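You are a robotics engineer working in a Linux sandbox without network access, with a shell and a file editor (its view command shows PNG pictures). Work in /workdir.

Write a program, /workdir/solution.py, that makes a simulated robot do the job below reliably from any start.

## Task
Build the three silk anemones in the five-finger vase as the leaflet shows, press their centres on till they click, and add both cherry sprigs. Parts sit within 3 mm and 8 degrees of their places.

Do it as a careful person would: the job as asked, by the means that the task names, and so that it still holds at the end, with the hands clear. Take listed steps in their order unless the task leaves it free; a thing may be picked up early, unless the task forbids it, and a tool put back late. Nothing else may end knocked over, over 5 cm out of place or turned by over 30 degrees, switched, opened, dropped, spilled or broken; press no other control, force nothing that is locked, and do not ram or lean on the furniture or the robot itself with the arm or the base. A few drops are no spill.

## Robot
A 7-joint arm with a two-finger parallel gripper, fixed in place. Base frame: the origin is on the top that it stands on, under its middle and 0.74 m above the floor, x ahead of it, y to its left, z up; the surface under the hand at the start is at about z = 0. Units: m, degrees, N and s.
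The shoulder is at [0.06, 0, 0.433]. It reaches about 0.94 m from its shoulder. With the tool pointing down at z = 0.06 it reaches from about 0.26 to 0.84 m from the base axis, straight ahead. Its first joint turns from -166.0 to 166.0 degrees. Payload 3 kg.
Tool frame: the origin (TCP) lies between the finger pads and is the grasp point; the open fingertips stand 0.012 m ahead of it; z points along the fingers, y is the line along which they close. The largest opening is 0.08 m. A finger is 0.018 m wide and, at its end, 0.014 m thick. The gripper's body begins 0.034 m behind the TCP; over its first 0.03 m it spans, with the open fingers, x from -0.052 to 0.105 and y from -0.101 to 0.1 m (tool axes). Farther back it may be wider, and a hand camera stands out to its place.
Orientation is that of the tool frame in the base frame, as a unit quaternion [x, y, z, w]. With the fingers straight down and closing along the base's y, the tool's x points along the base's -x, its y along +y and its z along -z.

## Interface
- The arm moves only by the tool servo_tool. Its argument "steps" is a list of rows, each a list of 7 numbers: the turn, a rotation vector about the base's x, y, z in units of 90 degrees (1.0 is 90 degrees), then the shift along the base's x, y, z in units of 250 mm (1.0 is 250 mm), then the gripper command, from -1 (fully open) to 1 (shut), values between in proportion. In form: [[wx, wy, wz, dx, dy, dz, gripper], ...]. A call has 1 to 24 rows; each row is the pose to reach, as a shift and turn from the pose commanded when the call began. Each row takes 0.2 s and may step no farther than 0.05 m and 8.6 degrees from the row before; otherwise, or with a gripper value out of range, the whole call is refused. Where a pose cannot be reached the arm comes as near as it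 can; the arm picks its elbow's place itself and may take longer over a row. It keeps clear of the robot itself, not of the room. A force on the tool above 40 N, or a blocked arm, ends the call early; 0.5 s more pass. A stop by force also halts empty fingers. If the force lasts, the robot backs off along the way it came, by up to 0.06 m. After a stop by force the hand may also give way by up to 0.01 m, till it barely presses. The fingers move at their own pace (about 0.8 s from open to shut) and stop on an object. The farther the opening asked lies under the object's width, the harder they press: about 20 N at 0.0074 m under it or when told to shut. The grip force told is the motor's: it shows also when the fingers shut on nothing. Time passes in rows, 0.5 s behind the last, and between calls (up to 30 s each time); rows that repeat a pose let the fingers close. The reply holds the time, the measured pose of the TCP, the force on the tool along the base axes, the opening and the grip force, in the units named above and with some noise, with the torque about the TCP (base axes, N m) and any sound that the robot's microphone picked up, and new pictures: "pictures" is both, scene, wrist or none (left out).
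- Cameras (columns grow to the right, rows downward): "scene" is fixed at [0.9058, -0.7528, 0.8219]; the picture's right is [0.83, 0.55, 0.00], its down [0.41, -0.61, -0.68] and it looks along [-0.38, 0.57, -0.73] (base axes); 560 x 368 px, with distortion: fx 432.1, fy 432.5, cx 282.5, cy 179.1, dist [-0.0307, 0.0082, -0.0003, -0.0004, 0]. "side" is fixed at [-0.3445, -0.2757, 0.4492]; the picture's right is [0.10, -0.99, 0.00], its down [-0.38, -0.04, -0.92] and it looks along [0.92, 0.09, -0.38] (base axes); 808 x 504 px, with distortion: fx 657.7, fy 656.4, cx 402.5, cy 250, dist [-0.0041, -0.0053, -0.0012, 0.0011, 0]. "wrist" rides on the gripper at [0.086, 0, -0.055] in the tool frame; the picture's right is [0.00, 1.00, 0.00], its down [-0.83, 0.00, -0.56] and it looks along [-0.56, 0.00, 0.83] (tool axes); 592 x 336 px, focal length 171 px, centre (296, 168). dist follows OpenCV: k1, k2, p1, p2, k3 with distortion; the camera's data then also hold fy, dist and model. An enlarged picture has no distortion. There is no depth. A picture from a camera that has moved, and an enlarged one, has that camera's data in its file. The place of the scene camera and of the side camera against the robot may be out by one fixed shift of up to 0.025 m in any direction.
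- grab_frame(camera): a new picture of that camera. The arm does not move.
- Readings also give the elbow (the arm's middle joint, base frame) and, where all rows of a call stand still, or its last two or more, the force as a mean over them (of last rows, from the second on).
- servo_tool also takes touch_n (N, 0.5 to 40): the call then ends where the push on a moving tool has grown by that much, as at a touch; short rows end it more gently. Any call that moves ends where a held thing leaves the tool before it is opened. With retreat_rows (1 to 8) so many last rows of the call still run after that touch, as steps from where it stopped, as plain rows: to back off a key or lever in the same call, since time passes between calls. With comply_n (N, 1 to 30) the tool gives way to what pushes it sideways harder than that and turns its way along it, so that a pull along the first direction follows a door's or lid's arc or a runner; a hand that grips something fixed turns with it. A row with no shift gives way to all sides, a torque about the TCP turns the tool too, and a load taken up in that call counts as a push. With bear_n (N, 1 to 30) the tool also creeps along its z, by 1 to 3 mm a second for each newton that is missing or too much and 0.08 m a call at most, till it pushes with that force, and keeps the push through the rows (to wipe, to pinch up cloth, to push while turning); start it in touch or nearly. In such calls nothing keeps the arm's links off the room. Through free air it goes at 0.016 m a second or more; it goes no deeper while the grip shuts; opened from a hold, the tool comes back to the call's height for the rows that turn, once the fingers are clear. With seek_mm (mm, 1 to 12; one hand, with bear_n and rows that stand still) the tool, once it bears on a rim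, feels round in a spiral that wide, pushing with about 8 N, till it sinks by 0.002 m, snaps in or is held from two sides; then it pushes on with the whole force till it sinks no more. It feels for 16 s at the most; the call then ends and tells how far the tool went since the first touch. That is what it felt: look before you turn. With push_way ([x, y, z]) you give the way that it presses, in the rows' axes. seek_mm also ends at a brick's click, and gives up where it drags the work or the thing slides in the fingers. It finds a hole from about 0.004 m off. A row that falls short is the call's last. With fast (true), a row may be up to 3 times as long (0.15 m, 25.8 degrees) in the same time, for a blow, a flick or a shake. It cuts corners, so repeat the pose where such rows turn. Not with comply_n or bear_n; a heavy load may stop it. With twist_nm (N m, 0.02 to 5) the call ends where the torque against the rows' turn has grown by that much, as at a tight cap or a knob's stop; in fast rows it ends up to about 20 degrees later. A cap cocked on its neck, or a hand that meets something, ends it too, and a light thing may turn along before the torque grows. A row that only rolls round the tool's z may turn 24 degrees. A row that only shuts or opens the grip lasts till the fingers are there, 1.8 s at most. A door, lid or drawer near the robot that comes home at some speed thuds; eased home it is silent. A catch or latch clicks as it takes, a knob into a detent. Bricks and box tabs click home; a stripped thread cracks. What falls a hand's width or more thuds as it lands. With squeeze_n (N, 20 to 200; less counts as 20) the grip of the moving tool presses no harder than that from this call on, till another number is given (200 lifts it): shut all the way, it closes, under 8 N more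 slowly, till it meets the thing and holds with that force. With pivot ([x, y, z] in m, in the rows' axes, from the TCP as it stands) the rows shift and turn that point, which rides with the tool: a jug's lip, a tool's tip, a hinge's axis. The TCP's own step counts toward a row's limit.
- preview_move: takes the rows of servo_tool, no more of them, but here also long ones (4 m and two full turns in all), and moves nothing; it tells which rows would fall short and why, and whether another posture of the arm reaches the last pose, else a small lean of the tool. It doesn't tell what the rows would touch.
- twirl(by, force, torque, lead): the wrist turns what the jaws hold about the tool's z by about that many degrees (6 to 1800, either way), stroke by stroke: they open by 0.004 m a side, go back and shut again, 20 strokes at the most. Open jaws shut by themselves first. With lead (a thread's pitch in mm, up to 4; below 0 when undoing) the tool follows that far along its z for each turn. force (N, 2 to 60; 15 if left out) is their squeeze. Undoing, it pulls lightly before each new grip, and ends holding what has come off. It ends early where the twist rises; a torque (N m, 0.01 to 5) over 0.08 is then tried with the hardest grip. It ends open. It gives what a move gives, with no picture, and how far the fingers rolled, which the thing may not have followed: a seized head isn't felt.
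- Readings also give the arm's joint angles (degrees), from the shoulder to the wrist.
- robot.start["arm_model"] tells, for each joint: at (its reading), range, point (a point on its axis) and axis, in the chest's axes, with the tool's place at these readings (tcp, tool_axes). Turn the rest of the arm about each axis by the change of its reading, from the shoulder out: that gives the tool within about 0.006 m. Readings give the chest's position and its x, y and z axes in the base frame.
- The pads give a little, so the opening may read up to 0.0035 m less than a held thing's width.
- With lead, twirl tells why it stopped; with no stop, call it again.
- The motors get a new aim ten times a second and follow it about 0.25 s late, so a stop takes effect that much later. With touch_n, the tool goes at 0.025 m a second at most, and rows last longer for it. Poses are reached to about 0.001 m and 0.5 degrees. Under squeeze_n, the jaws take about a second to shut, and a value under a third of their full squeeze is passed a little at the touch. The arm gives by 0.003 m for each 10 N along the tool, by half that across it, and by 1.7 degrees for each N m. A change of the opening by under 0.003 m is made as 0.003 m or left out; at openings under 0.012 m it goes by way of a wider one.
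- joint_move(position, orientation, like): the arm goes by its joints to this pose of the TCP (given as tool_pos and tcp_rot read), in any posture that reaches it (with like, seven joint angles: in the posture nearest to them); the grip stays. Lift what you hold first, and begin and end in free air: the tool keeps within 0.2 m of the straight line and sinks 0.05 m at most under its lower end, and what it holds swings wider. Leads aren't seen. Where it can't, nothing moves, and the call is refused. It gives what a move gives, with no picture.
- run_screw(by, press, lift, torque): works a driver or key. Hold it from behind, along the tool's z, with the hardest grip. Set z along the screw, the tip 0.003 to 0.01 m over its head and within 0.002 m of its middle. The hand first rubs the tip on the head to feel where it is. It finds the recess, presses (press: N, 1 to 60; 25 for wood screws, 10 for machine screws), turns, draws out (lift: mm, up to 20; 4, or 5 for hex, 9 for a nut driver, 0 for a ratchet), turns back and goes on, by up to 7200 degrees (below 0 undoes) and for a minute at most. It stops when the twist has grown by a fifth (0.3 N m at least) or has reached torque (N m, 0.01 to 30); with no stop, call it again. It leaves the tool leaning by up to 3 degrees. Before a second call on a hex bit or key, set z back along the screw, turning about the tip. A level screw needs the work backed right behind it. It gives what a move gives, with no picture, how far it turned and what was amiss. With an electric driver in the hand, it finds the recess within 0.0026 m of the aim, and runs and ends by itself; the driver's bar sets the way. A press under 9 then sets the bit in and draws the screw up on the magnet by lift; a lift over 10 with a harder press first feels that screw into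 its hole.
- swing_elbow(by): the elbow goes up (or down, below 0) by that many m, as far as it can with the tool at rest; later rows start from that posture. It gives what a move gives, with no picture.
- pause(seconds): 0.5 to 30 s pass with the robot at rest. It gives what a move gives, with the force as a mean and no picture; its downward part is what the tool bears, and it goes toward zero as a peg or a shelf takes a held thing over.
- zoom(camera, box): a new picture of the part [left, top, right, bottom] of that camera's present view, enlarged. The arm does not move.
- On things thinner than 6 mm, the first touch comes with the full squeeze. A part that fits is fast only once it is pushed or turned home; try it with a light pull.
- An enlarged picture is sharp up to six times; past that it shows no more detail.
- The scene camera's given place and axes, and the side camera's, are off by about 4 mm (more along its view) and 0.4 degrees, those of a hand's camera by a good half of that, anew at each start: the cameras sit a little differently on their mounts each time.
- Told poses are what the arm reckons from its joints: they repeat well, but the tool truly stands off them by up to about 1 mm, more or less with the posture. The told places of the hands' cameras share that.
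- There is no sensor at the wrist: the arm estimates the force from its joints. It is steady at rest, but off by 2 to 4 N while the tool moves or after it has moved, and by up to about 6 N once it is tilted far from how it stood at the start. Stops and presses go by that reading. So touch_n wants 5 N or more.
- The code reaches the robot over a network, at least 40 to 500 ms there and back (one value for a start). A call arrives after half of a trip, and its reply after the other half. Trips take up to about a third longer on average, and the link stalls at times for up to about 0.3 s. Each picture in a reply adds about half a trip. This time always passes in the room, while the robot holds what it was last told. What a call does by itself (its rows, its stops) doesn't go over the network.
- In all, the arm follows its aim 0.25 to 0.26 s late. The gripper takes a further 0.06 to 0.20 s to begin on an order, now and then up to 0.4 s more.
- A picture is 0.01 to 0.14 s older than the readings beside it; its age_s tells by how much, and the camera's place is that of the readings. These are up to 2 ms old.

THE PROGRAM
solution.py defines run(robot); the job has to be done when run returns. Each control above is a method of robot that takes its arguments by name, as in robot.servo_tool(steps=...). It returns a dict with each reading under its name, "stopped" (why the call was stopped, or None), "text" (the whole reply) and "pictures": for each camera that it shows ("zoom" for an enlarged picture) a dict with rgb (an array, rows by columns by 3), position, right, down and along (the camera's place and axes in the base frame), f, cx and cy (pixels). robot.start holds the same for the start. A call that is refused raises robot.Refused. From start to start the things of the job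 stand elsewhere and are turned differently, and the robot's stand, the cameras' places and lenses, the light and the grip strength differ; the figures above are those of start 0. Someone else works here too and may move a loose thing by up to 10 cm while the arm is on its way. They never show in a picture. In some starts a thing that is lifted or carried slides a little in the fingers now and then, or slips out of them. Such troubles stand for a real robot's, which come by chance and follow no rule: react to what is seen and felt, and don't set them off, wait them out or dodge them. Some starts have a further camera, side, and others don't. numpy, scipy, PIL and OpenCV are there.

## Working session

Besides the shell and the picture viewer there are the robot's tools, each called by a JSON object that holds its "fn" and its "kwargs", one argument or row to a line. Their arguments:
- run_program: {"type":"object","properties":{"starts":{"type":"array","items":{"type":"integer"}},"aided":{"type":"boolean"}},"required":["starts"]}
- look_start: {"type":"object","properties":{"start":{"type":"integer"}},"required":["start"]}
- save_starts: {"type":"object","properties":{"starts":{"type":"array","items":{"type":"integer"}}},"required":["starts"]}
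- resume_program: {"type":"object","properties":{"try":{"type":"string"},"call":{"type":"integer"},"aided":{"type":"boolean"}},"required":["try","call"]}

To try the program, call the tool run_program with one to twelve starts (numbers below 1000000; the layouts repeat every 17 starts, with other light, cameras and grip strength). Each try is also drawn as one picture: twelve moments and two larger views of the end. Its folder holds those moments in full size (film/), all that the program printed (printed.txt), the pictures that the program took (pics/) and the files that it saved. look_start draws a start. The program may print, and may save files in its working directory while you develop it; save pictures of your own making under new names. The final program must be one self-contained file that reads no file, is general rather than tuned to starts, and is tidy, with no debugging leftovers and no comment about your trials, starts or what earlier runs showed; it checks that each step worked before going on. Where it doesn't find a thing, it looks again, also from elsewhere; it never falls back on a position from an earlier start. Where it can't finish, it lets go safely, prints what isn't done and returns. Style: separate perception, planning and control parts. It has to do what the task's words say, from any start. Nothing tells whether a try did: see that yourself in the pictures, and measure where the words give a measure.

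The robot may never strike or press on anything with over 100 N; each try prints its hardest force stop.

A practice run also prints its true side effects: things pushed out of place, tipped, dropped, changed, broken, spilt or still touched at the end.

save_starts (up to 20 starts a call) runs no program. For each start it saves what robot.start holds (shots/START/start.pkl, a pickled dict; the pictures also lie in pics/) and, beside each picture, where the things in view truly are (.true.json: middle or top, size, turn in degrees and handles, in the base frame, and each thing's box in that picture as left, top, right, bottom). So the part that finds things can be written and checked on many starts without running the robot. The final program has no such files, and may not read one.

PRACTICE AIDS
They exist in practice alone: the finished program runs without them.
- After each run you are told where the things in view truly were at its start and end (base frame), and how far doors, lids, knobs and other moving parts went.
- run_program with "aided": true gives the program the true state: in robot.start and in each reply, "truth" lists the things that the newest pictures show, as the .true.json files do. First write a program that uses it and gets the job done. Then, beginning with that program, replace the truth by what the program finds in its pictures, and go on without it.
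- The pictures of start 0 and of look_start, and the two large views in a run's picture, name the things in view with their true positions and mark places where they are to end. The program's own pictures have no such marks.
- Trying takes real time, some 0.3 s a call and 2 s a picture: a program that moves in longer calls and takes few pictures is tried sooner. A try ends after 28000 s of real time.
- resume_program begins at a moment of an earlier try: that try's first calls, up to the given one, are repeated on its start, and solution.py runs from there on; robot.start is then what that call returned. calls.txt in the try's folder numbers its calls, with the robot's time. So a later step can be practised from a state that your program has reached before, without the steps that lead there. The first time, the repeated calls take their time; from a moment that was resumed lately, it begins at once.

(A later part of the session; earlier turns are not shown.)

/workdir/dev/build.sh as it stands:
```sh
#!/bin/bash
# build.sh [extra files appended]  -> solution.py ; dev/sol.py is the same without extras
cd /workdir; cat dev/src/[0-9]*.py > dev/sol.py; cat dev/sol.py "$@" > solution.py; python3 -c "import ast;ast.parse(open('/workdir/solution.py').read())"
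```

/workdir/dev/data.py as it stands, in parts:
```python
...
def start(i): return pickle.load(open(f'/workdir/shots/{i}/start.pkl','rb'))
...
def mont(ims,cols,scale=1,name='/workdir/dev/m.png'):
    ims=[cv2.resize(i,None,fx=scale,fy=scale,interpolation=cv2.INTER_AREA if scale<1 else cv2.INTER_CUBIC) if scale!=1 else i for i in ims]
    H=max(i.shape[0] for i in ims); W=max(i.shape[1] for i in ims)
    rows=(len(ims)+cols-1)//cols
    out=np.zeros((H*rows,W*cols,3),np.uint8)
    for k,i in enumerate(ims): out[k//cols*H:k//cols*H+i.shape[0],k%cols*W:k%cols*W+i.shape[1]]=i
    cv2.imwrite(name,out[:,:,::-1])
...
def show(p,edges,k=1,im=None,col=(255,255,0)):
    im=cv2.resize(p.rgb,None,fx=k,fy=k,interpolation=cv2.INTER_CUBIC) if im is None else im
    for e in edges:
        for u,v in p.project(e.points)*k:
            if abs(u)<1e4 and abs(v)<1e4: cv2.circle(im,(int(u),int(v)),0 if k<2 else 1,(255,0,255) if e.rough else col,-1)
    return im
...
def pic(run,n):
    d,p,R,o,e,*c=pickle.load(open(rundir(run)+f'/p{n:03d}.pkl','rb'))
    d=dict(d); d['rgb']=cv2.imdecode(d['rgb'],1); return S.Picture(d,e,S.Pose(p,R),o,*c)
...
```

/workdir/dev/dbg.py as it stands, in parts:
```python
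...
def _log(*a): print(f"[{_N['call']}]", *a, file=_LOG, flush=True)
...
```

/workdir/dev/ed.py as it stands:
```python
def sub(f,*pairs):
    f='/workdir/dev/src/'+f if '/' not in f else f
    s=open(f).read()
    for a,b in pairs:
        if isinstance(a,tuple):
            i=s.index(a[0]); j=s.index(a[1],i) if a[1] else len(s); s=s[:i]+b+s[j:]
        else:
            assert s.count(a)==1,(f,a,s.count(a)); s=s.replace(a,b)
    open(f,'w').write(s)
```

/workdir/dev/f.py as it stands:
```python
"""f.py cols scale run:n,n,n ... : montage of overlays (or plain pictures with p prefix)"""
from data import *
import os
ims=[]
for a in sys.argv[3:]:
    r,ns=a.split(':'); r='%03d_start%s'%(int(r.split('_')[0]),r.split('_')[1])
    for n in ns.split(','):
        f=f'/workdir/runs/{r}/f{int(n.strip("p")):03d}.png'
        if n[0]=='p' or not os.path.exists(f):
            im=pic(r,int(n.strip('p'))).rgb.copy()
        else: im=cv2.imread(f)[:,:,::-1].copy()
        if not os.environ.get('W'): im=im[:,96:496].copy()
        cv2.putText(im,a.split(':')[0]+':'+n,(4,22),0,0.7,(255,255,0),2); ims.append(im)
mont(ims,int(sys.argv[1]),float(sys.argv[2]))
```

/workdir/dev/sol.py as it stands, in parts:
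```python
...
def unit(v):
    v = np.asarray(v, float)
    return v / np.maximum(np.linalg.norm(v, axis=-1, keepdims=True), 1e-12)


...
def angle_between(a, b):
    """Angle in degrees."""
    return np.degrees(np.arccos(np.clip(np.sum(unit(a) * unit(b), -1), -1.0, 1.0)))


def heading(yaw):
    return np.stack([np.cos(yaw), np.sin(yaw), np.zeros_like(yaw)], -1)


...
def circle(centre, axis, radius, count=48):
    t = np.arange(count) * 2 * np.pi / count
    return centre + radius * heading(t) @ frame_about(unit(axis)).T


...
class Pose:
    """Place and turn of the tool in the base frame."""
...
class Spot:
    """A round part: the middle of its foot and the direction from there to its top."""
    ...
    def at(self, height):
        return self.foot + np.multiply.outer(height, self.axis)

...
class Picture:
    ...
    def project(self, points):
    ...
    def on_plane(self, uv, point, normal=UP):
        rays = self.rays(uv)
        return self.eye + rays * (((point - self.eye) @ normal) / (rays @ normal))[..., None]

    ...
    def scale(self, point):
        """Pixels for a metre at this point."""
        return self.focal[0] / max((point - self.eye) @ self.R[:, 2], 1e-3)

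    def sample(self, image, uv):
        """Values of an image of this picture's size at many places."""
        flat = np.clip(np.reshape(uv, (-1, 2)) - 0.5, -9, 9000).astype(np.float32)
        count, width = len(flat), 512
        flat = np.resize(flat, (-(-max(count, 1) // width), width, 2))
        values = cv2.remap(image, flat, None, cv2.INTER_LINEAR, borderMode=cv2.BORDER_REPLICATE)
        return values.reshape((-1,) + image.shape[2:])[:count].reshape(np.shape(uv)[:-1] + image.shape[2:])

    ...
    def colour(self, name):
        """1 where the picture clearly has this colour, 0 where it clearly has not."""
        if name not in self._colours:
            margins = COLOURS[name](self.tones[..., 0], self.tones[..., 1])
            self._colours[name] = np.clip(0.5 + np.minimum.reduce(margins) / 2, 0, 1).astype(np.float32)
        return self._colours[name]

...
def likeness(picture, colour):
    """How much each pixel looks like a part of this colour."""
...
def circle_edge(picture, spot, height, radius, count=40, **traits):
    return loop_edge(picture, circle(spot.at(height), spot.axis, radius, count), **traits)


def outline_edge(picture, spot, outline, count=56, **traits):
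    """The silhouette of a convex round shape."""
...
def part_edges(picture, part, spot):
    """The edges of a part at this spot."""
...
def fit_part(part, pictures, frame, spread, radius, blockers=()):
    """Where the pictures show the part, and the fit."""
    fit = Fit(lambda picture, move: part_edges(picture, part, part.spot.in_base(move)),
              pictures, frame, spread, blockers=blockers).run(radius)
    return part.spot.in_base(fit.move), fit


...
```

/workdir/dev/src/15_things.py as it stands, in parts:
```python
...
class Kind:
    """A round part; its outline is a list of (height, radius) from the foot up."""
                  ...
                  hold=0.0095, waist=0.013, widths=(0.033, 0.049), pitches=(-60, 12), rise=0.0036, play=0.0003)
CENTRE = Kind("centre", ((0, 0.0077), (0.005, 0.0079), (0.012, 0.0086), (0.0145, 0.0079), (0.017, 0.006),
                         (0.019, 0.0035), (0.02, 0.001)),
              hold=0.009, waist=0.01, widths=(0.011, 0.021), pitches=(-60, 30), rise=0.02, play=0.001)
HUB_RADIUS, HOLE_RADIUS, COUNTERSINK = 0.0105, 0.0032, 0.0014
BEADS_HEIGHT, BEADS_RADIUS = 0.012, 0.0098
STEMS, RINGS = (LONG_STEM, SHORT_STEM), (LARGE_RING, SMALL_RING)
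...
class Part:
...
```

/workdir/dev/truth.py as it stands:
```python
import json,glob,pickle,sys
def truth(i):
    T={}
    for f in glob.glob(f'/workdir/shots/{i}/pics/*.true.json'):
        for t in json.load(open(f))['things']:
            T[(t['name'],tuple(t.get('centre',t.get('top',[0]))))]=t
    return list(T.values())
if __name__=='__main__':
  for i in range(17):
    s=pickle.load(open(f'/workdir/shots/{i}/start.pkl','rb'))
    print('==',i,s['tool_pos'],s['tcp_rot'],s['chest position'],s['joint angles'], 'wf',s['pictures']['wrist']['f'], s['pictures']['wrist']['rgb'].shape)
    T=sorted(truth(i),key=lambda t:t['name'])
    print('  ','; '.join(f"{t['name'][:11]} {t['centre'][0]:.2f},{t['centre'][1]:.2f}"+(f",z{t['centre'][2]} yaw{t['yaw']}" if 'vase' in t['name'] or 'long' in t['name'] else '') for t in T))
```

```bash
cd /workdir; python3 dev/rep.py 30 | cut -c1-420
```

```text
030_start17  
  0 short stem green: [61] slid 4.0 w 4.6 held [ 40.3 0.16 100.26] [-0.37 -0. -0.93];
  4 short stem green: [94] slid 4.2 w 4.8 held [ 39.88 0.45 100.6 ] [-0.37 -0. -0.93];
  0 large ring red: [206] ~ stopped in row 6: the held thing left the tool F [0.7 0.3 0.1]; [207] check_hold Missing the red large ring isn't where it should be; [207] find red large ring [ 0.66 -0.18 0.04]; [215] FALLEN large ring (array([ 662.06, -181.53, 9. ]), array([0., 0., 1.])) 0.94;
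  2 large ring white: [292] sees_home false;
  0 small ring red: [310] slid 4.3 w 44.0 held [ 4.39 0.15 22.44] [-0.04 -0.01 -1. ];
  0 centre dark: [391] pick Missing the centre isn't where it should be; [391] find dark centre [ 0.35 -0.37 0.01]; [399] FALLEN centre None 0.3; [403] FALLEN centre (array([ 346.66, -367.93, 10. ]), array([0., 0., 1.])) 0.43; [406] pick Missing the centre isn't where it should be; [406] find dark centre [ 0.35 -0.37 0.01]; [414] FALLEN centre None 0.3; [418] FALLEN centre (array([ 346.55, -368.25, 10. ]), array([0.,
  4 centre dark: [550] pick Missing the centre isn't where it should be; [553] pick Missing the centre isn't where it should be; [553] find dark centre [ 0.53 -0.24 0.01]; [562] FALLEN centre None 0.3; [567] FALLEN centre None 0.3; [571] FALLEN centre None 0.3; [571] look_again !!; [584] look_again !!; [601] FALLEN centre None 0.3; [606] FALLEN centre None 0.3; [612] FALLEN centre (array([ 529.73, -237.95, 10. ]), ar
  2 centre dark: [849] pick Missing the centre isn't where it should be; [852] pick Missing the centre isn't where it should be; [852] find dark centre [ 0.2 -0.32 0.01]; [861] FALLEN centre None 0.3; [866] FALLEN centre None 0.3; [870] FALLEN centre (array([ 347.23, -368.26, 10. ]), array([0., 0., 1.])) 0.37; [873] pick Missing the centre isn't where it should be; [873] find dark centre [ 0.35 -0.37 0.01]; [881] FAL
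  1 sprig pink: [1173] still_holds false; [1174] insert false; [1183] still_holds false; [1184] insert false; [1189] slid 4.7 w 16.9 held [ -1.78 0.21 110.65] [ 0.01 -0. -1. ]; [1192] measure_entry false; [1196] slid 5.7 w 16.9 held [ 3.94 -0.39 110.64] [-0.04 0. -1. ]; [1203] still_holds false; [1204] insert false;
  3 sprig pink: [1239] still_holds false; [1240] insert false; [1252] still_holds false; [1253] insert false; [1261] still_holds false; [1262] insert false; [1273] still_holds false; [1274] insert false;
  low: sits_home<sees_home[90]0.24 m[118]0.23 m[125]0.27 m[132]0.28 m[137]0.25 m[142]0.26 m[147]0.25 m[152]0.32 m[159]0.26 m[166]0.28 m[175]0.25 m[180]0.26 m[185]0.26 m[186]0.30 m[187]0.28 m[214]0.27 m[223]0.31 m[230]0.25 m[240]0.29 m[264]0.40 m[271]0.34 m[276]0.31 m[283]0.30 m[290]0.30 m[295]0.30 m[296]0.29 m[297]0.35 m[306]0.31 m[313]0.26 m[322]0.31 m[331]0.24 m[338]0.29 m[347]0.29 m[354]0.28 m[362]0.27 m[403]0.30 
030_start18  
  2 large ring white: [252] ~ out of reach, approached as far as the arm can: row 2 (row 2: the arm would meet the rob; [253] pick Missing the white large ring isn't where it should be; [253] find white large ring [0.2 0.01 0.01]; [270] ~ out of reach, approached as far as the arm can: row 1 (row 1: the arm would meet the rob; [270] reach false; [273] ~ out of reach, approached as far as the arm can: row 1 (row 1: th
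  0 centre dark: [626] pick Missing the centre isn't where it should be; [626] find dark centre [0.66 0.05 0.01]; [634] FALLEN centre (array([662.37, 49.14, 10. ]), array([0., 0., 1.])) 0.47; [637] pick Missing the centre isn't where it should be; [637] find dark centre [0.66 0.05 0.01]; [645] FALLEN centre (array([662.33, 49.21, 10. ]), array([0., 0., 1.])) 0.4; [648] pick Missing the centre isn't where it should be
  4 centre dark: [1004] reach false; [1004] travel Trouble no free way for the arm; [1005] reach false; [1005] travel Trouble no free way for the arm; [1006] reach false; [1006] travel Trouble no free way for the arm; [1007] reach false; [1007] travel Trouble no free way for the arm; [1008] reach false; [1008] travel Trouble no free way for the arm; [1009] reach false; [1009] travel Trouble no free way for the arm; [
  1 sprig pink: [1016] reach false; [1016] travel Trouble no free way for the arm; [1017] reach false; [1017] travel Trouble no free way for the arm; [1018] reach false; [1018] travel Trouble no free way for the arm; [1019] reach false; [1019] travel Trouble no free way for the arm; [1020] reach false; [1020] travel Trouble no free way for the arm; [1021] reach false; [1021] travel Trouble no free way for the arm; [1
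  3 sprig pink: [1028] reach false; [1028] travel Trouble no free way for the arm; [1029] reach false; [1029] travel Trouble no free way for the arm; [1030] reach false; [1030] travel Trouble no free way for the arm; [1031] reach false; [1031] travel Trouble no free way for the arm; [1032] reach false; [1032] travel Trouble no free way for the arm; [1033] reach false; [1033] travel Trouble no free way for the arm; [1
  low: m[141]0.30 m[146]0.24 m[151]0.28 m[156]0.32 m[163]0.33 m[168]0.30 m[173]0.26 pin<m_entry[189]0.39 pin<m_entry[192]0.35 sits_home<sees_home[194]0.31 sits_home<sees_home[195, 196]0.32 m[221]0.24 m[254]0.24
030_start20  
  0 short stem green: [64] slid 4.1 w 4.6 held [ 39.18 0.2 100.33] [-0.37 -0. -0.93];
  4 short stem green: [95] slid 4.3 w 4.8 held [40.11 -0.39 99.86] [-0.37 0. -0.93];
  0 large ring red: [224] sees_home false; [225] release Missing the red large ring isn't where it should be; [229] sees_home false; [229] find red large ring [ 0.46 -0.12 0.15]; [237] FALLEN large ring (array([ 460.99, -266. , 9. ]), array([0., 0., 1.])) 0.78; [262] sees_home false; [264] sees_home false;
  0 small ring red: [355] sees_home false; [357] sees_home false;
  0 centre dark: [420] pick Missing the centre isn't where it should be; [420] find dark centre [ 0.24 -0.33 0.01]; [428] FALLEN centre (array([ 238.89, -331.92, 10. ]), array([0., 0., 1.])) 0.41; [431] pick Missing the centre isn't where it should be; [431] find dark centre [ 0.08 -0.33 0.01]; [439] FALLEN centre (array([ 78.13, -329.93, 10. ]), array([0., 0., 1.])) 0.4; [442] pick Missing the centre isn't where it 
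  4 centre dark: [673] pick Missing the centre isn't where it should be; [677] pick Missing the centre isn't where it should be; [677] find dark centre [ 0.08 -0.33 0.01]; [685] FALLEN centre (array([ 78.06, -329.81, 10. ]), array([0., 0., 1.])) 0.49; [688] pick Missing the centre isn't where it should be; [688] find dark centre [ 0.08 -0.33 0.01]; [696] FALLEN centre (array([ 78.27, -329.8 , 10. ]), array([0., 0., 1
  2 centre dark: [788] pick Missing the centre isn't where it should be; [788] find dark centre [0.33 0. 0.01]; [808] FALLEN centre (array([326.7 , 0.48, 10. ]), array([0., 0., 1.])) 0.48; [813] pick Missing the centre isn't where it should be; [813] find dark centre [0.33 0. 0.01]; [829] FALLEN centre (array([326.55, 0.48, 10. ]), array([0., 0., 1.])) 0.46; [832] pick Missing the centre isn't where it should be; [83
  1 sprig pink: [1148] still_holds false; [1149] insert false; [1158] still_holds false; [1159] insert false; [1171] still_holds false; [1172] insert false; [1174] slid 7.5 w 17.8 held [ 7.14 -0.74 110.54] [-0.07 0. -1. ]; [1177] measure_entry false; [1182] slid 8.1 w 17.8 held [ 1.72 0.8 111.06] [-0.02 -0.01 -1. ];
  3 sprig pink: [1215] still_holds false; [1216] insert false; [1227] still_holds false; [1228] insert false; [1239] still_holds false; [1240] insert false; [1254] still_holds false; [1255] insert false;
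  low: sits_home<sees_home[69]0.21 sits_home<sees_home[70, 71]0.08 sits_home<sees_home[82]0.15 sits_home<sees_home[83]0.16 pin<m_entry[104]0.42 sits_home<sees_home[108]0.12 m[126]0.29 m[131]0.32 m[136]0.26 m[141]0.34 m[146]0.28 m[151]0.31 m[159]0.25 m[166]0.25 pin<m_entry[177]0.38 pin<m_entry[180]0.42 pin<m_entry[183]0.38 pin<m_entry[186]0.35 pin<m_entry[189]0.39 pin<m_entry[191]0.43 m[198]0.26 m[205]0.28 m[212]0.27 
030_start21  
  4 short stem green: [99] still_holds false; [100] insert false; [109] still_holds false; [110] insert false;
  4 large ring blue: [270] slid 11.7 w 55.2 held [-17.01 3.89 16.88] [ 0.72 -0.17 -0.67];
  4 small ring blue: [368] sees_home false;
  0 centre dark: [405] pick Missing the centre isn't where it should be; [405] find dark centre [ 0.39 -0.1 0.01]; [419] FALLEN centre None 0.3; [426] FALLEN centre (array([390.33, -98.25, 10. ]), array([0., 0., 1.])) 0.35; [430] pick Missing the centre isn't where it should be; [430] find dark centre [ 0.39 -0.1 0.01]; [439] FALLEN centre (array([390.73, -98.59, 10. ]), array([0., 0., 1.])) 0.39; [443] pick Missing 
  4 centre dark: [625] pick Missing the centre isn't where it should be; [625] find dark centre [ 0.27 -0.08 0.01]; [637] FALLEN centre (array([274.86, -80.14, 10. ]), array([0., 0., 1.])) 0.39; [637] find dark centre [ 0.27 -0.08 0.01]; [650] FALLEN centre None 0.3; [657] FALLEN centre (array([390.44, -98.6 , 10. ]), array([0., 0., 1.])) 0.36; [660] pick Missing the centre isn't where it should be; [660] find dark c
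  2 centre dark: [873] pick Missing the centre isn't where it should be; [878] pick Missing the centre isn't where it should be; [878] find dark centre [ 0.27 -0.08 0.01]; [893] FALLEN centre None 0.3; [897] FALLEN centre (array([390.44, -98.46, 10. ]), array([0., 0., 1.])) 0.39; [900] pick Missing the centre isn't where it should be; [900] find dark centre [ 0.39 -0.1 0.01]; [908] FALLEN centre None 0.3; [912] FALLE
  1 sprig pink: [1122] still_holds false; [1123] insert false; [1136] still_holds false; [1137] insert false; [1151] still_holds false; [1152] insert false; [1155] measure_entry false;
  low: m[116]0.28 m[123]0.24 m[128]0.31 m[151]0.26 m[160]0.26 pin<m_entry[185]0.37 sits_home<sees_home[188]0.19 m[191]0.28 m[202]0.30 m[221]0.27 m[228]0.28 m[233]0.24 m[238]0.31 m[243]0.29 m[250]0.29 m[255]0.32 m[262]0.24 m[277]0.26 m[282]0.27 m[283]0.26 m[284]0.30 m[291]0.24 m[298]0.26 m[319]0.25 m[324]0.25 m[331]0.27 m[336]0.21 m[341]0.29 m[346]0.26 m[361]0.26 m[368]0.27 mouth<m_entry[381]0.19
030_start25  
  : [28] find pink sprig None; [30] look_again !!; [51] look_again !!; [64] find pink sprig None; [67] look_again !!; [83] look_again !!;
  0 calyx green: [184] pick Missing the calyx isn't where it should be; [184] find green calyx [ 0.31 -0.21 0.01]; [192] FALLEN calyx (array([ 327.73, -275.17, 5. ]), array([0., 0., 1.])) 0.94;
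  2 large ring white: [350] held not seen;
  0 centre dark: [452] pick Missing the centre isn't where it should be; [452] find dark centre [ 0.2 -0.24 0.01]; [463] FALLEN centre None 0.3; [470] FALLEN centre (array([ 196.38, -242.18, 10. ]), array([0., 0., 1.])) 0.5; [473] pick Missing the centre isn't where it should be; [473] find dark centre [ 0.2 -0.24 0.01]; [486] FALLEN centre None 0.3; [494] FALLEN centre (array([ 196.51, -242.18, 10. ]), array([0., 0.
  4 centre dark: [698] pick Missing the centre isn't where it should be; [715] slid 6.0 w 15.5 held [-12.41 -0.62 16.93] [ 0.58 -0.01 -0.82]; [725] insert false; [735] insert false; [747] DEPTH centre 4 0.8 3.8; [748] insert false; [761] insert false; [771] insert false; [780] insert false; [780] place Trouble the centre doesn't go on; [780] set_down centre; [787] find dark centre [0.64 0.04 0.01]; [796] FALLEN centr
  2 centre dark: [1044] pick Missing the centre isn't where it should be; [1059] set_down centre; [1067] find dark centre [0.63 0.04 0.01]; [1076] FALLEN centre (array([639.25, 39.18, 10. ]), array([0., 0., 1.])) 0.43; [1079] pick Missing the centre isn't where it should be; [1079] find dark centre [0.64 0.04 0.01]; [1088] FALLEN centre (array([639.34, 39.06, 10. ]), array([0., 0., 1.])) 0.41; [1093] pick Missing the
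  1 sprig pink: [1191] still_holds false; [1192] insert false; [1202] still_holds false; [1203] insert false; [1209] slid 8.6 w 17.5 held [-62.04 0.93 95.91] [ 0.54 -0.01 -0.84]; [1219] still_holds false; [1220] insert false; [1232] still_holds false; [1233] insert false; [1239] measure_entry false; [1245] slid 9.3 w 17.5 held [-54.98 0.72 99.81] [ 0.48 -0.01 -0.87]; [1259] sees_home false; [1261] sees_home false; [1
  3 sprig pink: [1323] find pink sprig None; [1326] look_again !!; [1342] look_again !!; [1358] take Lost it isn't to be seen; [1358] GAVE UP it isn't to be seen;
  low: mouth<m_entry[51]0.44 m[64]0.10 m[142]0.38 m[149]0.24 m[156]0.26 m[163]0.29 m[170]0.25 m[177]0.27 m[186]0.26 m[193]0.27 m[200]0.34 m[207]0.28 m[214]0.26 m[221]0.22 m[222]0.26 m[246]0.33 m[267]0.13 m[272]0.25 m[279]0.31 m[284]0.25 m[289]0.26 m[298]0.27 m[315]0.29 m[324]0.31 m[325]0.30 m[326]0.43 m[327]0.37 m[332]0.23 m[337]0.24 m[342]0.33 m[347]0.29 pin<m_entry[356]0.33 sits_home<sees_home[359]0.36 mouth<m_entr
030_start28  
  2 long stem green: [40] slid 18.1 w 4.1 held [ 27.1 1.08 158. ] [-0.16 -0.01 -0.99];
  4 short stem green: [97] slid 4.7 w 4.6 held [57.71 0.06 92.76] [-0.53 -0. -0.85];
  0 centre dark: [374] pick Missing the centre isn't where it should be; [374] find dark centre [ 0.35 -0.09 0.01]; [384] FALLEN centre (array([346.3 , -88.48, 13.62]), array([ 0.02, -0.02, -1. ])) 0.36; [389] pick Missing the centre isn't where it should be; [389] find dark centre [ 0.15 -0.27 0.01]; [398] FALLEN centre None 0.3; [402] FALLEN centre None 0.3; [402] look_again !!; [422] FALLEN centre (array([ 148.84,
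  4 centre dark: [803] slid 7.9 w 15.4 held [-2.4 0.25 20.81] [ 0.29 -0. -0.96]; [815] insert false; [818] slid 25.6 w 15.4 held [ 6.45 0.5 18.23] [-0.28 -0.01 -0.96]; [828] DEPTH centre 4 -1.8 3.8; [829] insert false; [832] slid 4.2 w 15.4 held [ 7.4 -0.08 18.09] [-0.38 0. -0.92]; [840] DEPTH centre 4 -1.6 3.8; [841] insert false; [852] DEPTH centre 4 -1.5 3.8; [853] insert false; [860] DEPTH centre 4 -1.9 3.8; [861
  2 centre dark: [1123] set_down centre; [1131] find dark centre [ 0.55 -0.18 0.04]; [1143] FALLEN centre None 0.3; [1148] FALLEN centre (array([ 564.8 , -182.37, 10. ]), array([0., 0., 1.])) 0.5; [1152] pick Missing the centre isn't where it should be; [1152] find dark centre [ 0.56 -0.18 0.01]; [1160] FALLEN centre (array([ 564.8, -182.8, 10. ]), array([0., 0., 1.])) 0.4; [1163] pick Missing the centre isn't where 
  1 sprig pink: [1343] still_holds false; [1344] insert false; [1355] still_holds false; [1356] insert false; [1361] slid 5.1 w 17.7 held [ 4.88 -0.05 112.32] [-0.04 -0. -1. ]; [1363] slid 4.2 w 17.7 held [ 1.64 -0.92 112.18] [-0.01 0. -1. ]; [1366] measure_entry false; [1377] still_holds false; [1378] insert false; [1393] sees_home false; [1395] sees_home false; [1398] sees_home false; [1399] release Missing the spr
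  3 sprig pink: [1425] still_holds false; [1426] insert false; [1440] still_holds false; [1441] insert false;
  low: m[110]0.26 m[115]0.25 m[130]0.27 m[151]0.30 m[184]0.24 m[189]0.27 pin<m_entry[200]0.39 pin<m_entry[209]0.44 m[221]0.33 m[226]0.29 m[231]0.25 m[236]0.28 m[238]0.26 still_held[242]0.43 still_held[250]0.32 m[258]0.29 m[271]0.26 m[289]0.32 still_held[315]0.42 sits_home<sees_home[317]0.43 m[320]0.28 m[327]0.31 m[332]0.30 m[337]0.26 m[342]0.26 m[347]0.33 m[352]0.32 m[375]0.28 sits_home<sees_home[389]0.44 mouth<m_ent
```

```bash
cd /workdir/dev; python3 - <<'E'
from data import *
ims=[]
for r,n in (('030_start17',118),('030_start17',125),('030_start18',141),('030_start20',126),('030_start21',116),('030_start25',149),('030_start28',110),('030_start28',242)):
    f=cv2.imread(f'/workdir/runs/{r}/f{n:03d}.png')[:,:,::-1]; p=pic(r,n).rgb
    for im in (p,f): ims.append(cv2.resize(im[88:248,216:376],None,fx=2.4,fy=2.4,interpolation=cv2.INTER_CUBIC))
mont(ims,4,1)
E
```

```text
(no output)
```

View /workdir/dev/m.png

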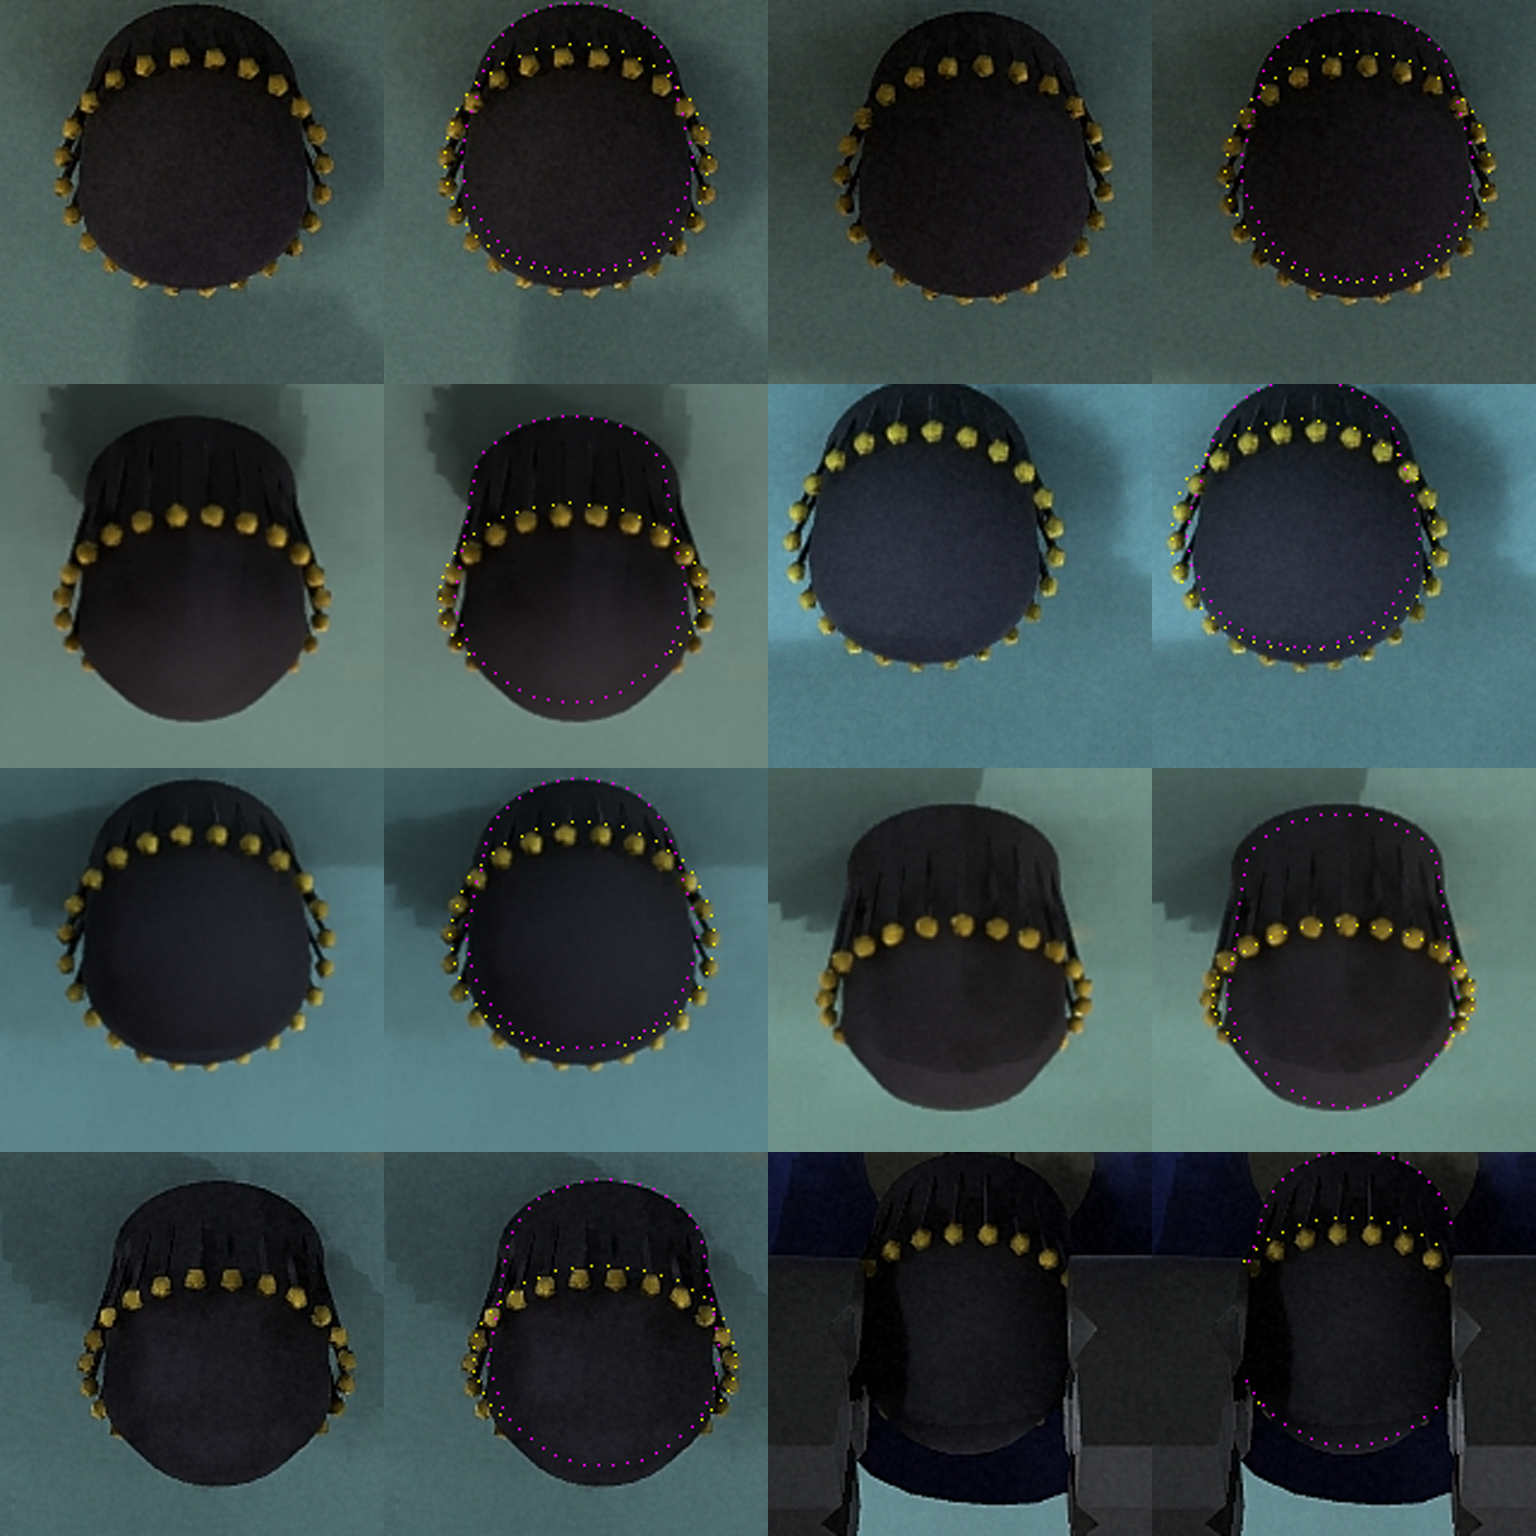

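```bash
cd /workdir/dev; cat > t3.py <<'E'
from data import *
import re
from scipy.optimize import least_squares
from scipy import ndimage
np.set_printoptions(precision=2,suppress=True,linewidth=220)
obs=[]
for d in sorted(glob.glob('/workdir/runs/030_*')):
    L=open(d+'/log.txt').read(); seen=set()
    for m in re.finditer(r'pick centre \[(.*?)\] pitch (\S+).*\n(?:.*(?:REFUSED|~).*\n)*.*fit fit_part<measure \[(\d+)\]',L):
        foot=np.array(m[1].split(),float)/1e3; p=pic(d.split('/')[-1],int(m[3]))
        if abs(foot[2])>1e-4: continue
        sl=S.angle_between(p.eye-foot,S.UP); key=(round(sl/6),)
        if key in seen: continue
        seen.add(key)
        g=p.colour('gold')>0.5; lab,n=ndimage.label(g); k=p.scale(foot)
        c0=p.project(foot+[0,0,0.011])
        beads=[np.argwhere(lab==i).mean(0)[::-1]+0.5 for i in range(1,n+1) if 0.6<(lab==i).sum()/(np.pi*(0.0008*k)**2)<1.8]
        beads=np.array([b for b in beads if np.linalg.norm(b-c0)<0.016*k])
        if len(beads)<8: continue
        dark=S.likeness(p,'dark')>0.5; dark=ndimage.binary_fill_holes(ndimage.binary_opening(dark|g,iterations=4)); lab,n=ndimage.label(dark); dark=lab==lab[int(c0[1]),int(c0[0])]
        if not 1.8e-4<dark.sum()/k**2<4.5e-4: continue
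        ct=cv2.findContours(dark.astype(np.uint8),cv2.RETR_EXTERNAL,cv2.CHAIN_APPROX_NONE)[0][0][:,0]+0.5
        ct=ct[::4]; nrm=S.unit(ct-ct.mean(0)); off=np.arange(-4,4.1,0.25); prof=p.sample(p.smooth,ct[:,None]+off[:,None]*nrm[:,None]).mean(-1)
        ct=ct+nrm*off[2:-2][(prof[:,4:]-prof[:,:-4]).argmax(1)][:,None]
        gd=ndimage.distance_transform_edt(~g); ct=ct[gd[ct[:,1].astype(int),ct[:,0].astype(int)]>0.0018*k]
        obs.append((p,foot,beads,ct,sl))
print(len(obs),np.round([o[4] for o in obs]))
H=np.array([0,5,10,13,15,16.5,18,19,20])
def shape(x): return [(h/1e3,r/1e3) for h,r in zip(np.append(H[:-1],x[9]),x[:9])]
def res(x):
    out=[]
    for i,(p,foot,beads,ct,sl) in enumerate(obs):
        f=foot+[x[12+2*i]/1e3,x[13+2*i]/1e3,0]; k=p.scale(f)/1e3
        q=p.on_plane(beads,S.UP*x[10]/1e3); out.append(np.linalg.norm((q-f)[:,:2],axis=1)*1e3-x[11])
        pts=p.project(np.vstack([S.circle(f+S.UP*h,S.UP,r,90) for h,r in shape(x)])); dirs=S.heading(np.radians(np.arange(0,360,2.)))[:,:2]
        out.append(((ct@dirs.T)-(pts@dirs.T).max(0)).max(1)/k*0.6)
    return np.concatenate(out+[np.diff(x[:9],2)*0.03])
x0=np.concatenate([[8,8.3,9,9,8.5,7.5,6,4.5,2,20.3,13.2,9.8],np.zeros(2*len(obs))])
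r=least_squares(res,x0,loss='soft_l1',f_scale=0.1,diff_step=1e-3,x_scale=1.0); x=r.x; print(x[:12],np.median(abs(r.fun)),x[12:])
ims=[]
for i,(p,foot,beads,ct,sl) in list(enumerate(obs))[::2][:8]:
    f=foot+[x[12+2*i]/1e3,x[13+2*i]/1e3,0]; sp=S.Spot(f,S.UP)
    im=show(p,[S.outline_edge(p,sp,shape(x)),S.circle_edge(p,sp,x[10]/1e3,x[11]/1e3,rough=True)],k=2)
    for u,v in ct*2: cv2.circle(im,(int(u),int(v)),0,(255,0,0),-1)
    u,v=(p.project(f+[0,0,.011])*2).astype(int); ims.append(im[max(v-170,0):v+170,u-150:u+150])
mont(ims,4,1)
E
python3 t3.py
```

```text
17 [27. 27. 19. 13. 27. 13. 20. 27. 28.  1. 21.  7. 43. 27. 12. 20.  1.]
[ 8.38  6.5   7.1   7.43  7.41  7.33  6.32  4.57  2.56 20.3  12.54  9.74] 0.03163409813935125 [-1.18  0.22  0.06 -0.63 -0.51 -0.   -0.18  0.75 -2.45  0.94 -0.08  0.68  0.1  -1.1  -0.05  0.13 -1.13 -2.06 -2.3   0.8  -1.11  1.93 -1.46  2.04 -0.85 -1.7   0.4   0.33 -0.93 -0.55  0.3  -0.34 -0.03  0.55]
```

View /workdir/dev/m.png

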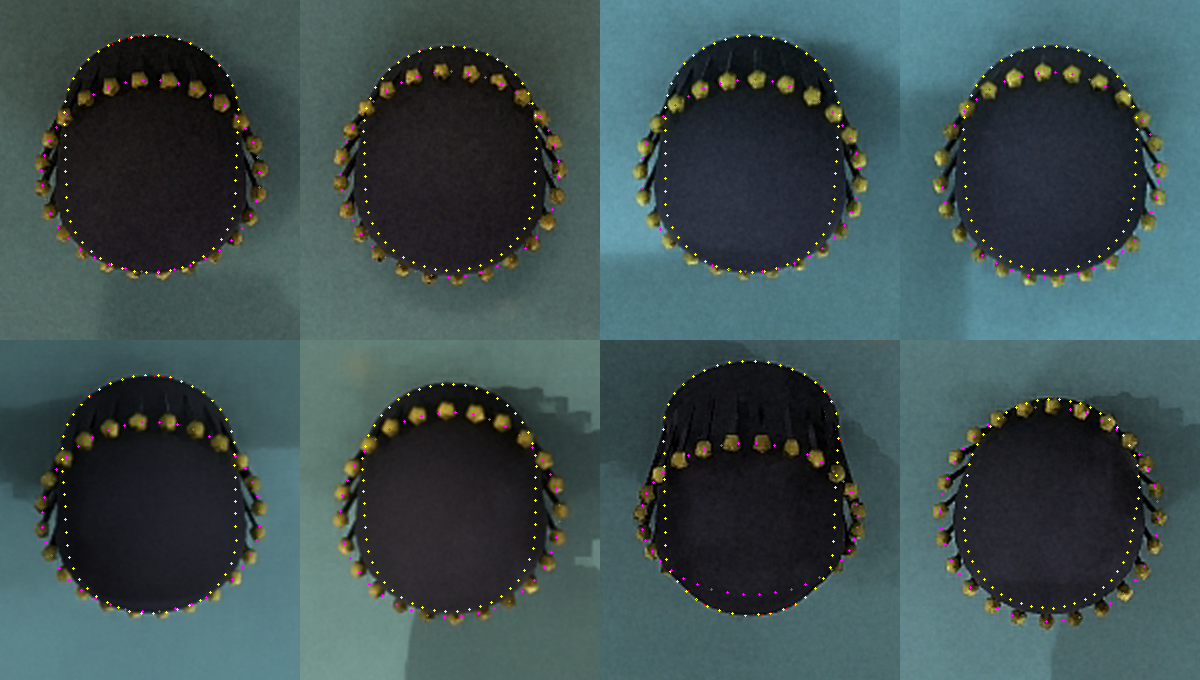

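```bash
cd /workdir/dev; python3 - <<'E'
from ed import sub
sub('15_things.py',(('CENTRE = Kind("centre"','              hold=0.009, waist=0.01,'),'''CENTRE = Kind("centre", ((0, 0.0084), (0.0135, 0.0085), (0.0165, 0.0074), (0.018, 0.0062), (0.019, 0.0046),
                         (0.0203, 0.0024)),
'''),("BEADS_HEIGHT, BEADS_RADIUS = 0.012, 0.0098","BEADS_HEIGHT, BEADS_RADIUS = 0.0125, 0.00975"))
E
./build.sh dev/dbg.py; cat > t3.py <<'E'
from data import *
import re
np.set_printoptions(precision=2,suppress=True,linewidth=220)
ims=[]
for d in sorted(glob.glob('/workdir/runs/030_*')):
    L=open(d+'/log.txt').read(); seen=set(); out=[]
    for m in re.finditer(r'pick centre \[(.*?)\] pitch (\S+).*\n(?:.*(?:REFUSED|~).*\n)*.*fit fit_part<measure \[(\d+)\]',L):
        foot=np.array(m[1].split(),float)/1e3; p=pic(d.split('/')[-1],int(m[3]))
        if abs(foot[2])>1e-4: continue
        sl=S.angle_between(p.eye-foot,S.UP); key=(round(sl/6),round(foot[0],2))
        if key in seen: continue
        seen.add(key); part=S.Part(S.CENTRE,'dark',S.Spot(foot,S.UP))
        sp,fit=S.fit_part(part,[p],S.Pose(foot,np.eye(3)),[.006,.006,.0002,0,0,0],0.012)
        out.append(f"{sl:.0f}:{fit.support:.2f}")
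        if fit.support<0.6:
            im=show(p,S.part_edges(p,part,sp),k=2); u,v=(p.project(sp.at(.011))*2).astype(int); ims.append(im[max(v-170,0):v+170,u-150:u+150])
    print(d[-7:],' '.join(out))
if ims: mont(ims[:10],5,1)
E
python3 t3.py
```

```text
start17 27:0.69 27:0.73 42:0.80 50:0.84 50:0.81 19:0.62 50:0.84 20:0.61 13:0.61 42:0.80 50:0.79 42:0.78 27:0.64
start18 43:0.68 28:0.64 28:0.69 5:0.61 43:0.76
start20 27:0.72 43:0.79 42:0.75 13:0.66 20:0.62 5:0.68 43:0.76 27:0.66 27:0.73 43:0.78 50:0.77 27:0.71 20:0.69
start21 28:0.67 27:0.71 43:0.85 1:0.68 28:0.59
start25 21:0.59 52:0.78 44:0.70 7:0.60 51:0.74 29:0.63 29:0.58 44:0.75 1:0.56
start28 43:0.81 42:0.76 27:0.65 12:0.63 28:0.68 43:0.77 5:0.55 42:0.83 20:0.61 28:0.68 1:0.78 50:0.73 5:0.69
```

```bash
cd /workdir/runs; lg(){ awk -v a=$2 -v b=$3 -F'[][]' '$2>=a && $2<=b' $1/log.txt | cut -c1-${4:-190} | sed 's/  */ /g'; }; lg 030_start17 1168 1184; echo; lg 030_start20 213 229; echo; lg 030_start21 92 110 150; echo; lg 030_start18 243 256 330; grep -h "^.*force.*above\|stopped" 030_start21/log.txt | grep -v TOUCH | cut -c1-200
```

```text
[1168] fit fit_part<fit_held_rod [413] sup 0.96 vis 1.08 [ 0.08 0.43 -0.1 ] [0.42 0.97 0. ]
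[1168] measure_held -> 2.5 w 16.9 held [ 1.83 -0.76 110.97] [-0.02 0.01 -1. ]
[1169] fit fit_mouth<measure_entry [414] sup 0.82 vis 0.99 [-0.24 0. 0.06] [0. 0. 0.]
[1173] SHOWN 1.0 1.0
[1173] !! still_holds false
[1174] !! insert false
[1178] fit fit_part<fit_held_rod [416] sup 0.96 vis 1.08 [-0.05 -0.04 -0.17] [-0.01 0.04 0. ]
[1178] measure_held -> 0.2 w 16.9 held [ 1.85 -0.78 110.8 ] [-0.02 0.01 -1. ]
[1179] fit fit_mouth<measure_entry [417] sup 0.73 vis 0.79 [-0.13 0.05 0.02] [0. 0. 0.]
[1183] SHOWN 1.0 1.0
[1183] !! still_holds false
[1184] !! insert false

[217] fit fit_part<still_held [66] sup 0.91 vis 1.00 [ 0.36 -0.49 0.05] [ 0.34 -0.38 0. ]
[218] DEPTH red large ring 0 15.7 15.9
[219] fit fit_part<still_held [67] sup 0.75 vis 1.00 [ 0.2 -0.49 -0.03] [ 0.35 -0.36 0. ]
[222] fit sits_home<sees_home [68] sup 0.83 vis 0.63 [1.04 2.13 0.24] [-1.64 0.07 0. ]
[222] SEAT red large ring 0.24 1.6 0.83
[224] fit sits_home<sees_home [69] sup 0.21 vis 0.51 [-0.03 0.01 0.66] [-0.04 -0.13 0. ]
[224] SEAT red large ring 0.66 0.1 0.21
[224] !! sees_home false
[225] !! release Missing the red large ring isn't where it should be
[229] fit sits_home<sees_home [70, 71] sup 0.08 vis 0.68 [-0.87 -0.75 0.45] [ 0.41 -0.48 0. ] [0.01 0.17]
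[229] SEAT red large ring 0.45 0.6 0.08
[229] !! sees_home false
[229] find !! red large ring [ 0.46 -0.12 0.15]

[94] fit fit_part<fit_held_rod [30] sup 0.38 vis 0.76 [-0.02 -0.2 -0.21] [-0.28 0.23 0. ]
[94] measure_held -> 0.5 w 4.8 held [-69.47 -0.57 83.51] [ 0.64 0. -0.77]
[95] fit fit_mouth<measure_entry [31] sup 0.78 vis 1.00 [-0.55 -0.57 0.04] [0. 0. 0.]
[99] SHOWN 0.5 1.0
[99] !! still_holds false
[100] !! insert false
[103] fit fit_part<fit_held_rod [33] sup 0.57 vis 0.74 [-0.4 -0.16 -0.77] [-0.04 -0.18 0. ]
[103] measure_held -> 1.3 w 4.8 held [-70.13 -0.67 82.52] [ 0.64 0. -0.77]
[104] fit fit_mouth<measure_entry [34] sup 0.79 vis 1.00 [-0.43 -0.15 0.04] [0. 0. 0.]
[109] SHOWN 0.5 0.6666666666666666
[109] !! still_holds false
[110] !! insert false

[244] fit sits_home<sees_home [74] sup 0.85 vis 0.38 [ 0.11 -0.02 0.16] [-0.37 -0.38 0. ]
[244] SEAT blue large ring 0.16 0.5 0.85
[246] fit sits_home<sees_home [75] sup 0.84 vis 0.48 [ 0.04 0.01 -0.02] [-0.2 -0.47 0. ]
[246] SEAT blue large ring -0.02 0.5 0.84
[246] do_step 2 large ring white cpu 38
[246] pick white large ring [193.95 6.12 0. ] pitch -40 cost 2.29 q [ 1. 29. 1. 165. 1. 27. 0.]
[250] fit fit_part<measure [76] sup 0.90 vis 1.00 [ 1.62 -0.01 -0. ] [0. 0. 0.]
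[252] ~ out of reach, approached as far as the arm can: row 2 (row 2: the arm would meet the robot's body; short by 0.014 m and 0.0 degrees) F [-1. 1.1 0.5]
[253] !! pick Missing the white large ring isn't where it should be
[253] find !! white large ring [0.2 0.01 0.01]
[575]    ~ stopped: the force on the tool passed its limit at 40 N (the readings are from after the stop); the commanded pose is now the measured one F [ 0.7  1.  -1.1]
[1073]    ~ stopped: the force on the tool passed its limit at 40 N (the readings are from after the stop); the commanded pose is now the measured one F [-0.4 -1.  -1.7]
```

```bash
cd /workdir/dev; python3 f.py 5 0.8 30_17:p415,414 30_20:65,66,67,68,69,70 30_21:30,p32;  cd ../runs; lg(){ awk -v a=$2 -v b=$3 -F'[][]' '$2>=a && $2<=b' $1/log.txt | cut -c1-${4:-190} | sed 's/  */ /g'; }; lg 030_start20 204 216; lg 030_start21 566 577; sed -n 570,578p 030_start21/calls.txt | cut -c1-200
```

```text
[207] pick -> w 58.1 held [ 0.75 0.17 18.21] [-0. -0. -1.]
[209] fit fit_part<fit_held [64] sup 0.93 vis 1.00 [ 0.08 0.56 -0.2 ] [ 0.71 -0.64 0. ]
[209] measure_held -> 0.9 w 57.8 held [ 0.62 0.5 18.01] [ 0.01 0.01 -1. ]
[210] fit fit_pin<measure_entry [65] sup 0.59 vis 1.29 [-0.21 -0.28 -0.11] [-0.7 0.02 0. ]
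[573] look_again -> centre [ 131. -182.]; sprig [411. 14.]; sprig [323. 14.]; centre [275. -80.]
[573] examine [432.32 20.69 0. ]
[575] ~ stopped: the force on the tool passed its limit at 40 N (the readings are from after the stop); the commanded pose is now the measured one F [ 0.7 1. -1.1]
[575] !! reach false
570 745.6 s joint_move
571 747.7 s joint_move
572 749.1 s joint_move
573 749.2 s zoom
574 754.0 s joint_move
575 755.4 s joint_move
576 756.6 s joint_move
577 756.7 s zoom
578 758.0 s joint_move
```

View /workdir/dev/m.png

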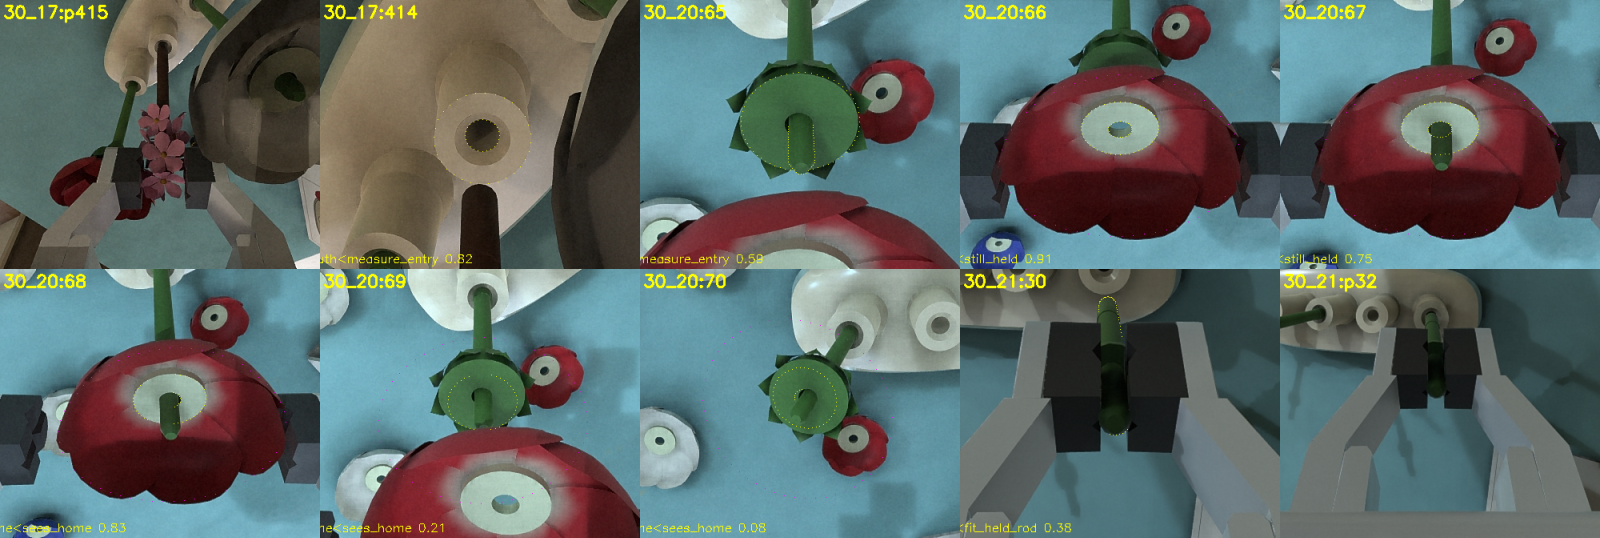

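```bash
cd /workdir/dev; cat > exp.py <<'E'


def _exp(robot):
    _log(robot.start["joint angles"], robot.start["tool_pos"], robot.start["tcp_rot"], robot.start["elbow"])
    for c in ("scene", "side"):
        try: cv2.imwrite(c + ".png", np.asarray(robot.grab_frame(camera=c)["pictures"][c]["rgb"])[:, :, ::-1])
        except Exception as e: _log(e)
_runjob = _exp
E
./build.sh dev/dbg.py dev/exp.py
```

```text
(no output)
```

{"fn": "resume_program", "kwargs": {
  "try": "030_start21",
  "call": 575
}}

```text
start 21: the program ran to its end; ended at 759 s after 2 calls; force stops 0; side effects: none; picture: runs/031_start21/film.png
truly, at the start (base frame, m): five-finger vase middle [0.524, 0.069, 0.04], turned -89.0 degrees; short flower stem middle [0.234, 0.014, 0.065], turned 0.0 degrees; calyx middle [0.334, 0.136, 0.005], turned -132.0 degrees; large petal ring middle [0.53, -0.134, 0.009], turned 62.0 degrees; small petal ring middle [0.797, 0.07, 0.008], turned -19.0 degrees; long flower stem middle [0.366, 0.014, 0.083], turned 0.0 degrees; calyx middle [0.401, -0.047, 0.005], turned 44.0 degrees; large petal ring middle [0.741, -0.072, 0.009], turned -73.0 degrees; small petal ring middle [0.635, -0.186, 0.008], turned -16.0 degrees; short flower stem middle [0.278, 0.014, 0.065], turned 0.0 degrees; calyx middle [0.242, -0.127, 0.005], turned 87.0 degrees; large petal ring middle [0.884, -0.168, 0.009], turned -155.0 degrees; small petal ring middle [0.866, 0.02, 0.008], turned -88.0 degrees; cherry blossom sprig middle [0.41, 0.014, 0.063], turned 0.0 degrees; cherry blossom sprig middle [0.322, 0.014, 0.063], turned 0.0 degrees; flower centre middle [0.391, -0.098, 0.01], turned 17.0 degrees
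truly, at the end (base frame, m): five-finger vase middle [0.524, 0.069, 0.04], turned -89.0 degrees; short flower stem middle [0.522, 0.162, 0.106], turned -170.0 degrees; calyx middle [0.525, -0.035, 0.142], turned 153.0 degrees; large petal ring middle [0.525, -0.039, 0.155], turned 31.0 degrees; small petal ring middle [0.526, -0.039, 0.158], turned -69.0 degrees; long flower stem middle [0.523, 0.069, 0.126], turned -17.0 degrees; short flower stem middle [0.525, -0.023, 0.106], turned 2.0 degrees; cherry blossom sprig middle [0.41, 0.016, 0.063], turned 0.0 degrees; cherry blossom sprig middle [0.322, 0.014, 0.063], turned 0.0 degrees; flower centre middle [0.391, -0.098, 0.01], turned 17.0 degrees; flower centre middle [0.275, -0.079, 0.01], turned 143.0 degrees; flower centre middle [0.129, -0.181, 0.01], turned 78.0 degrees; stem block middle [0.322, 0.014, 0.014], turned 0.0 degrees
```

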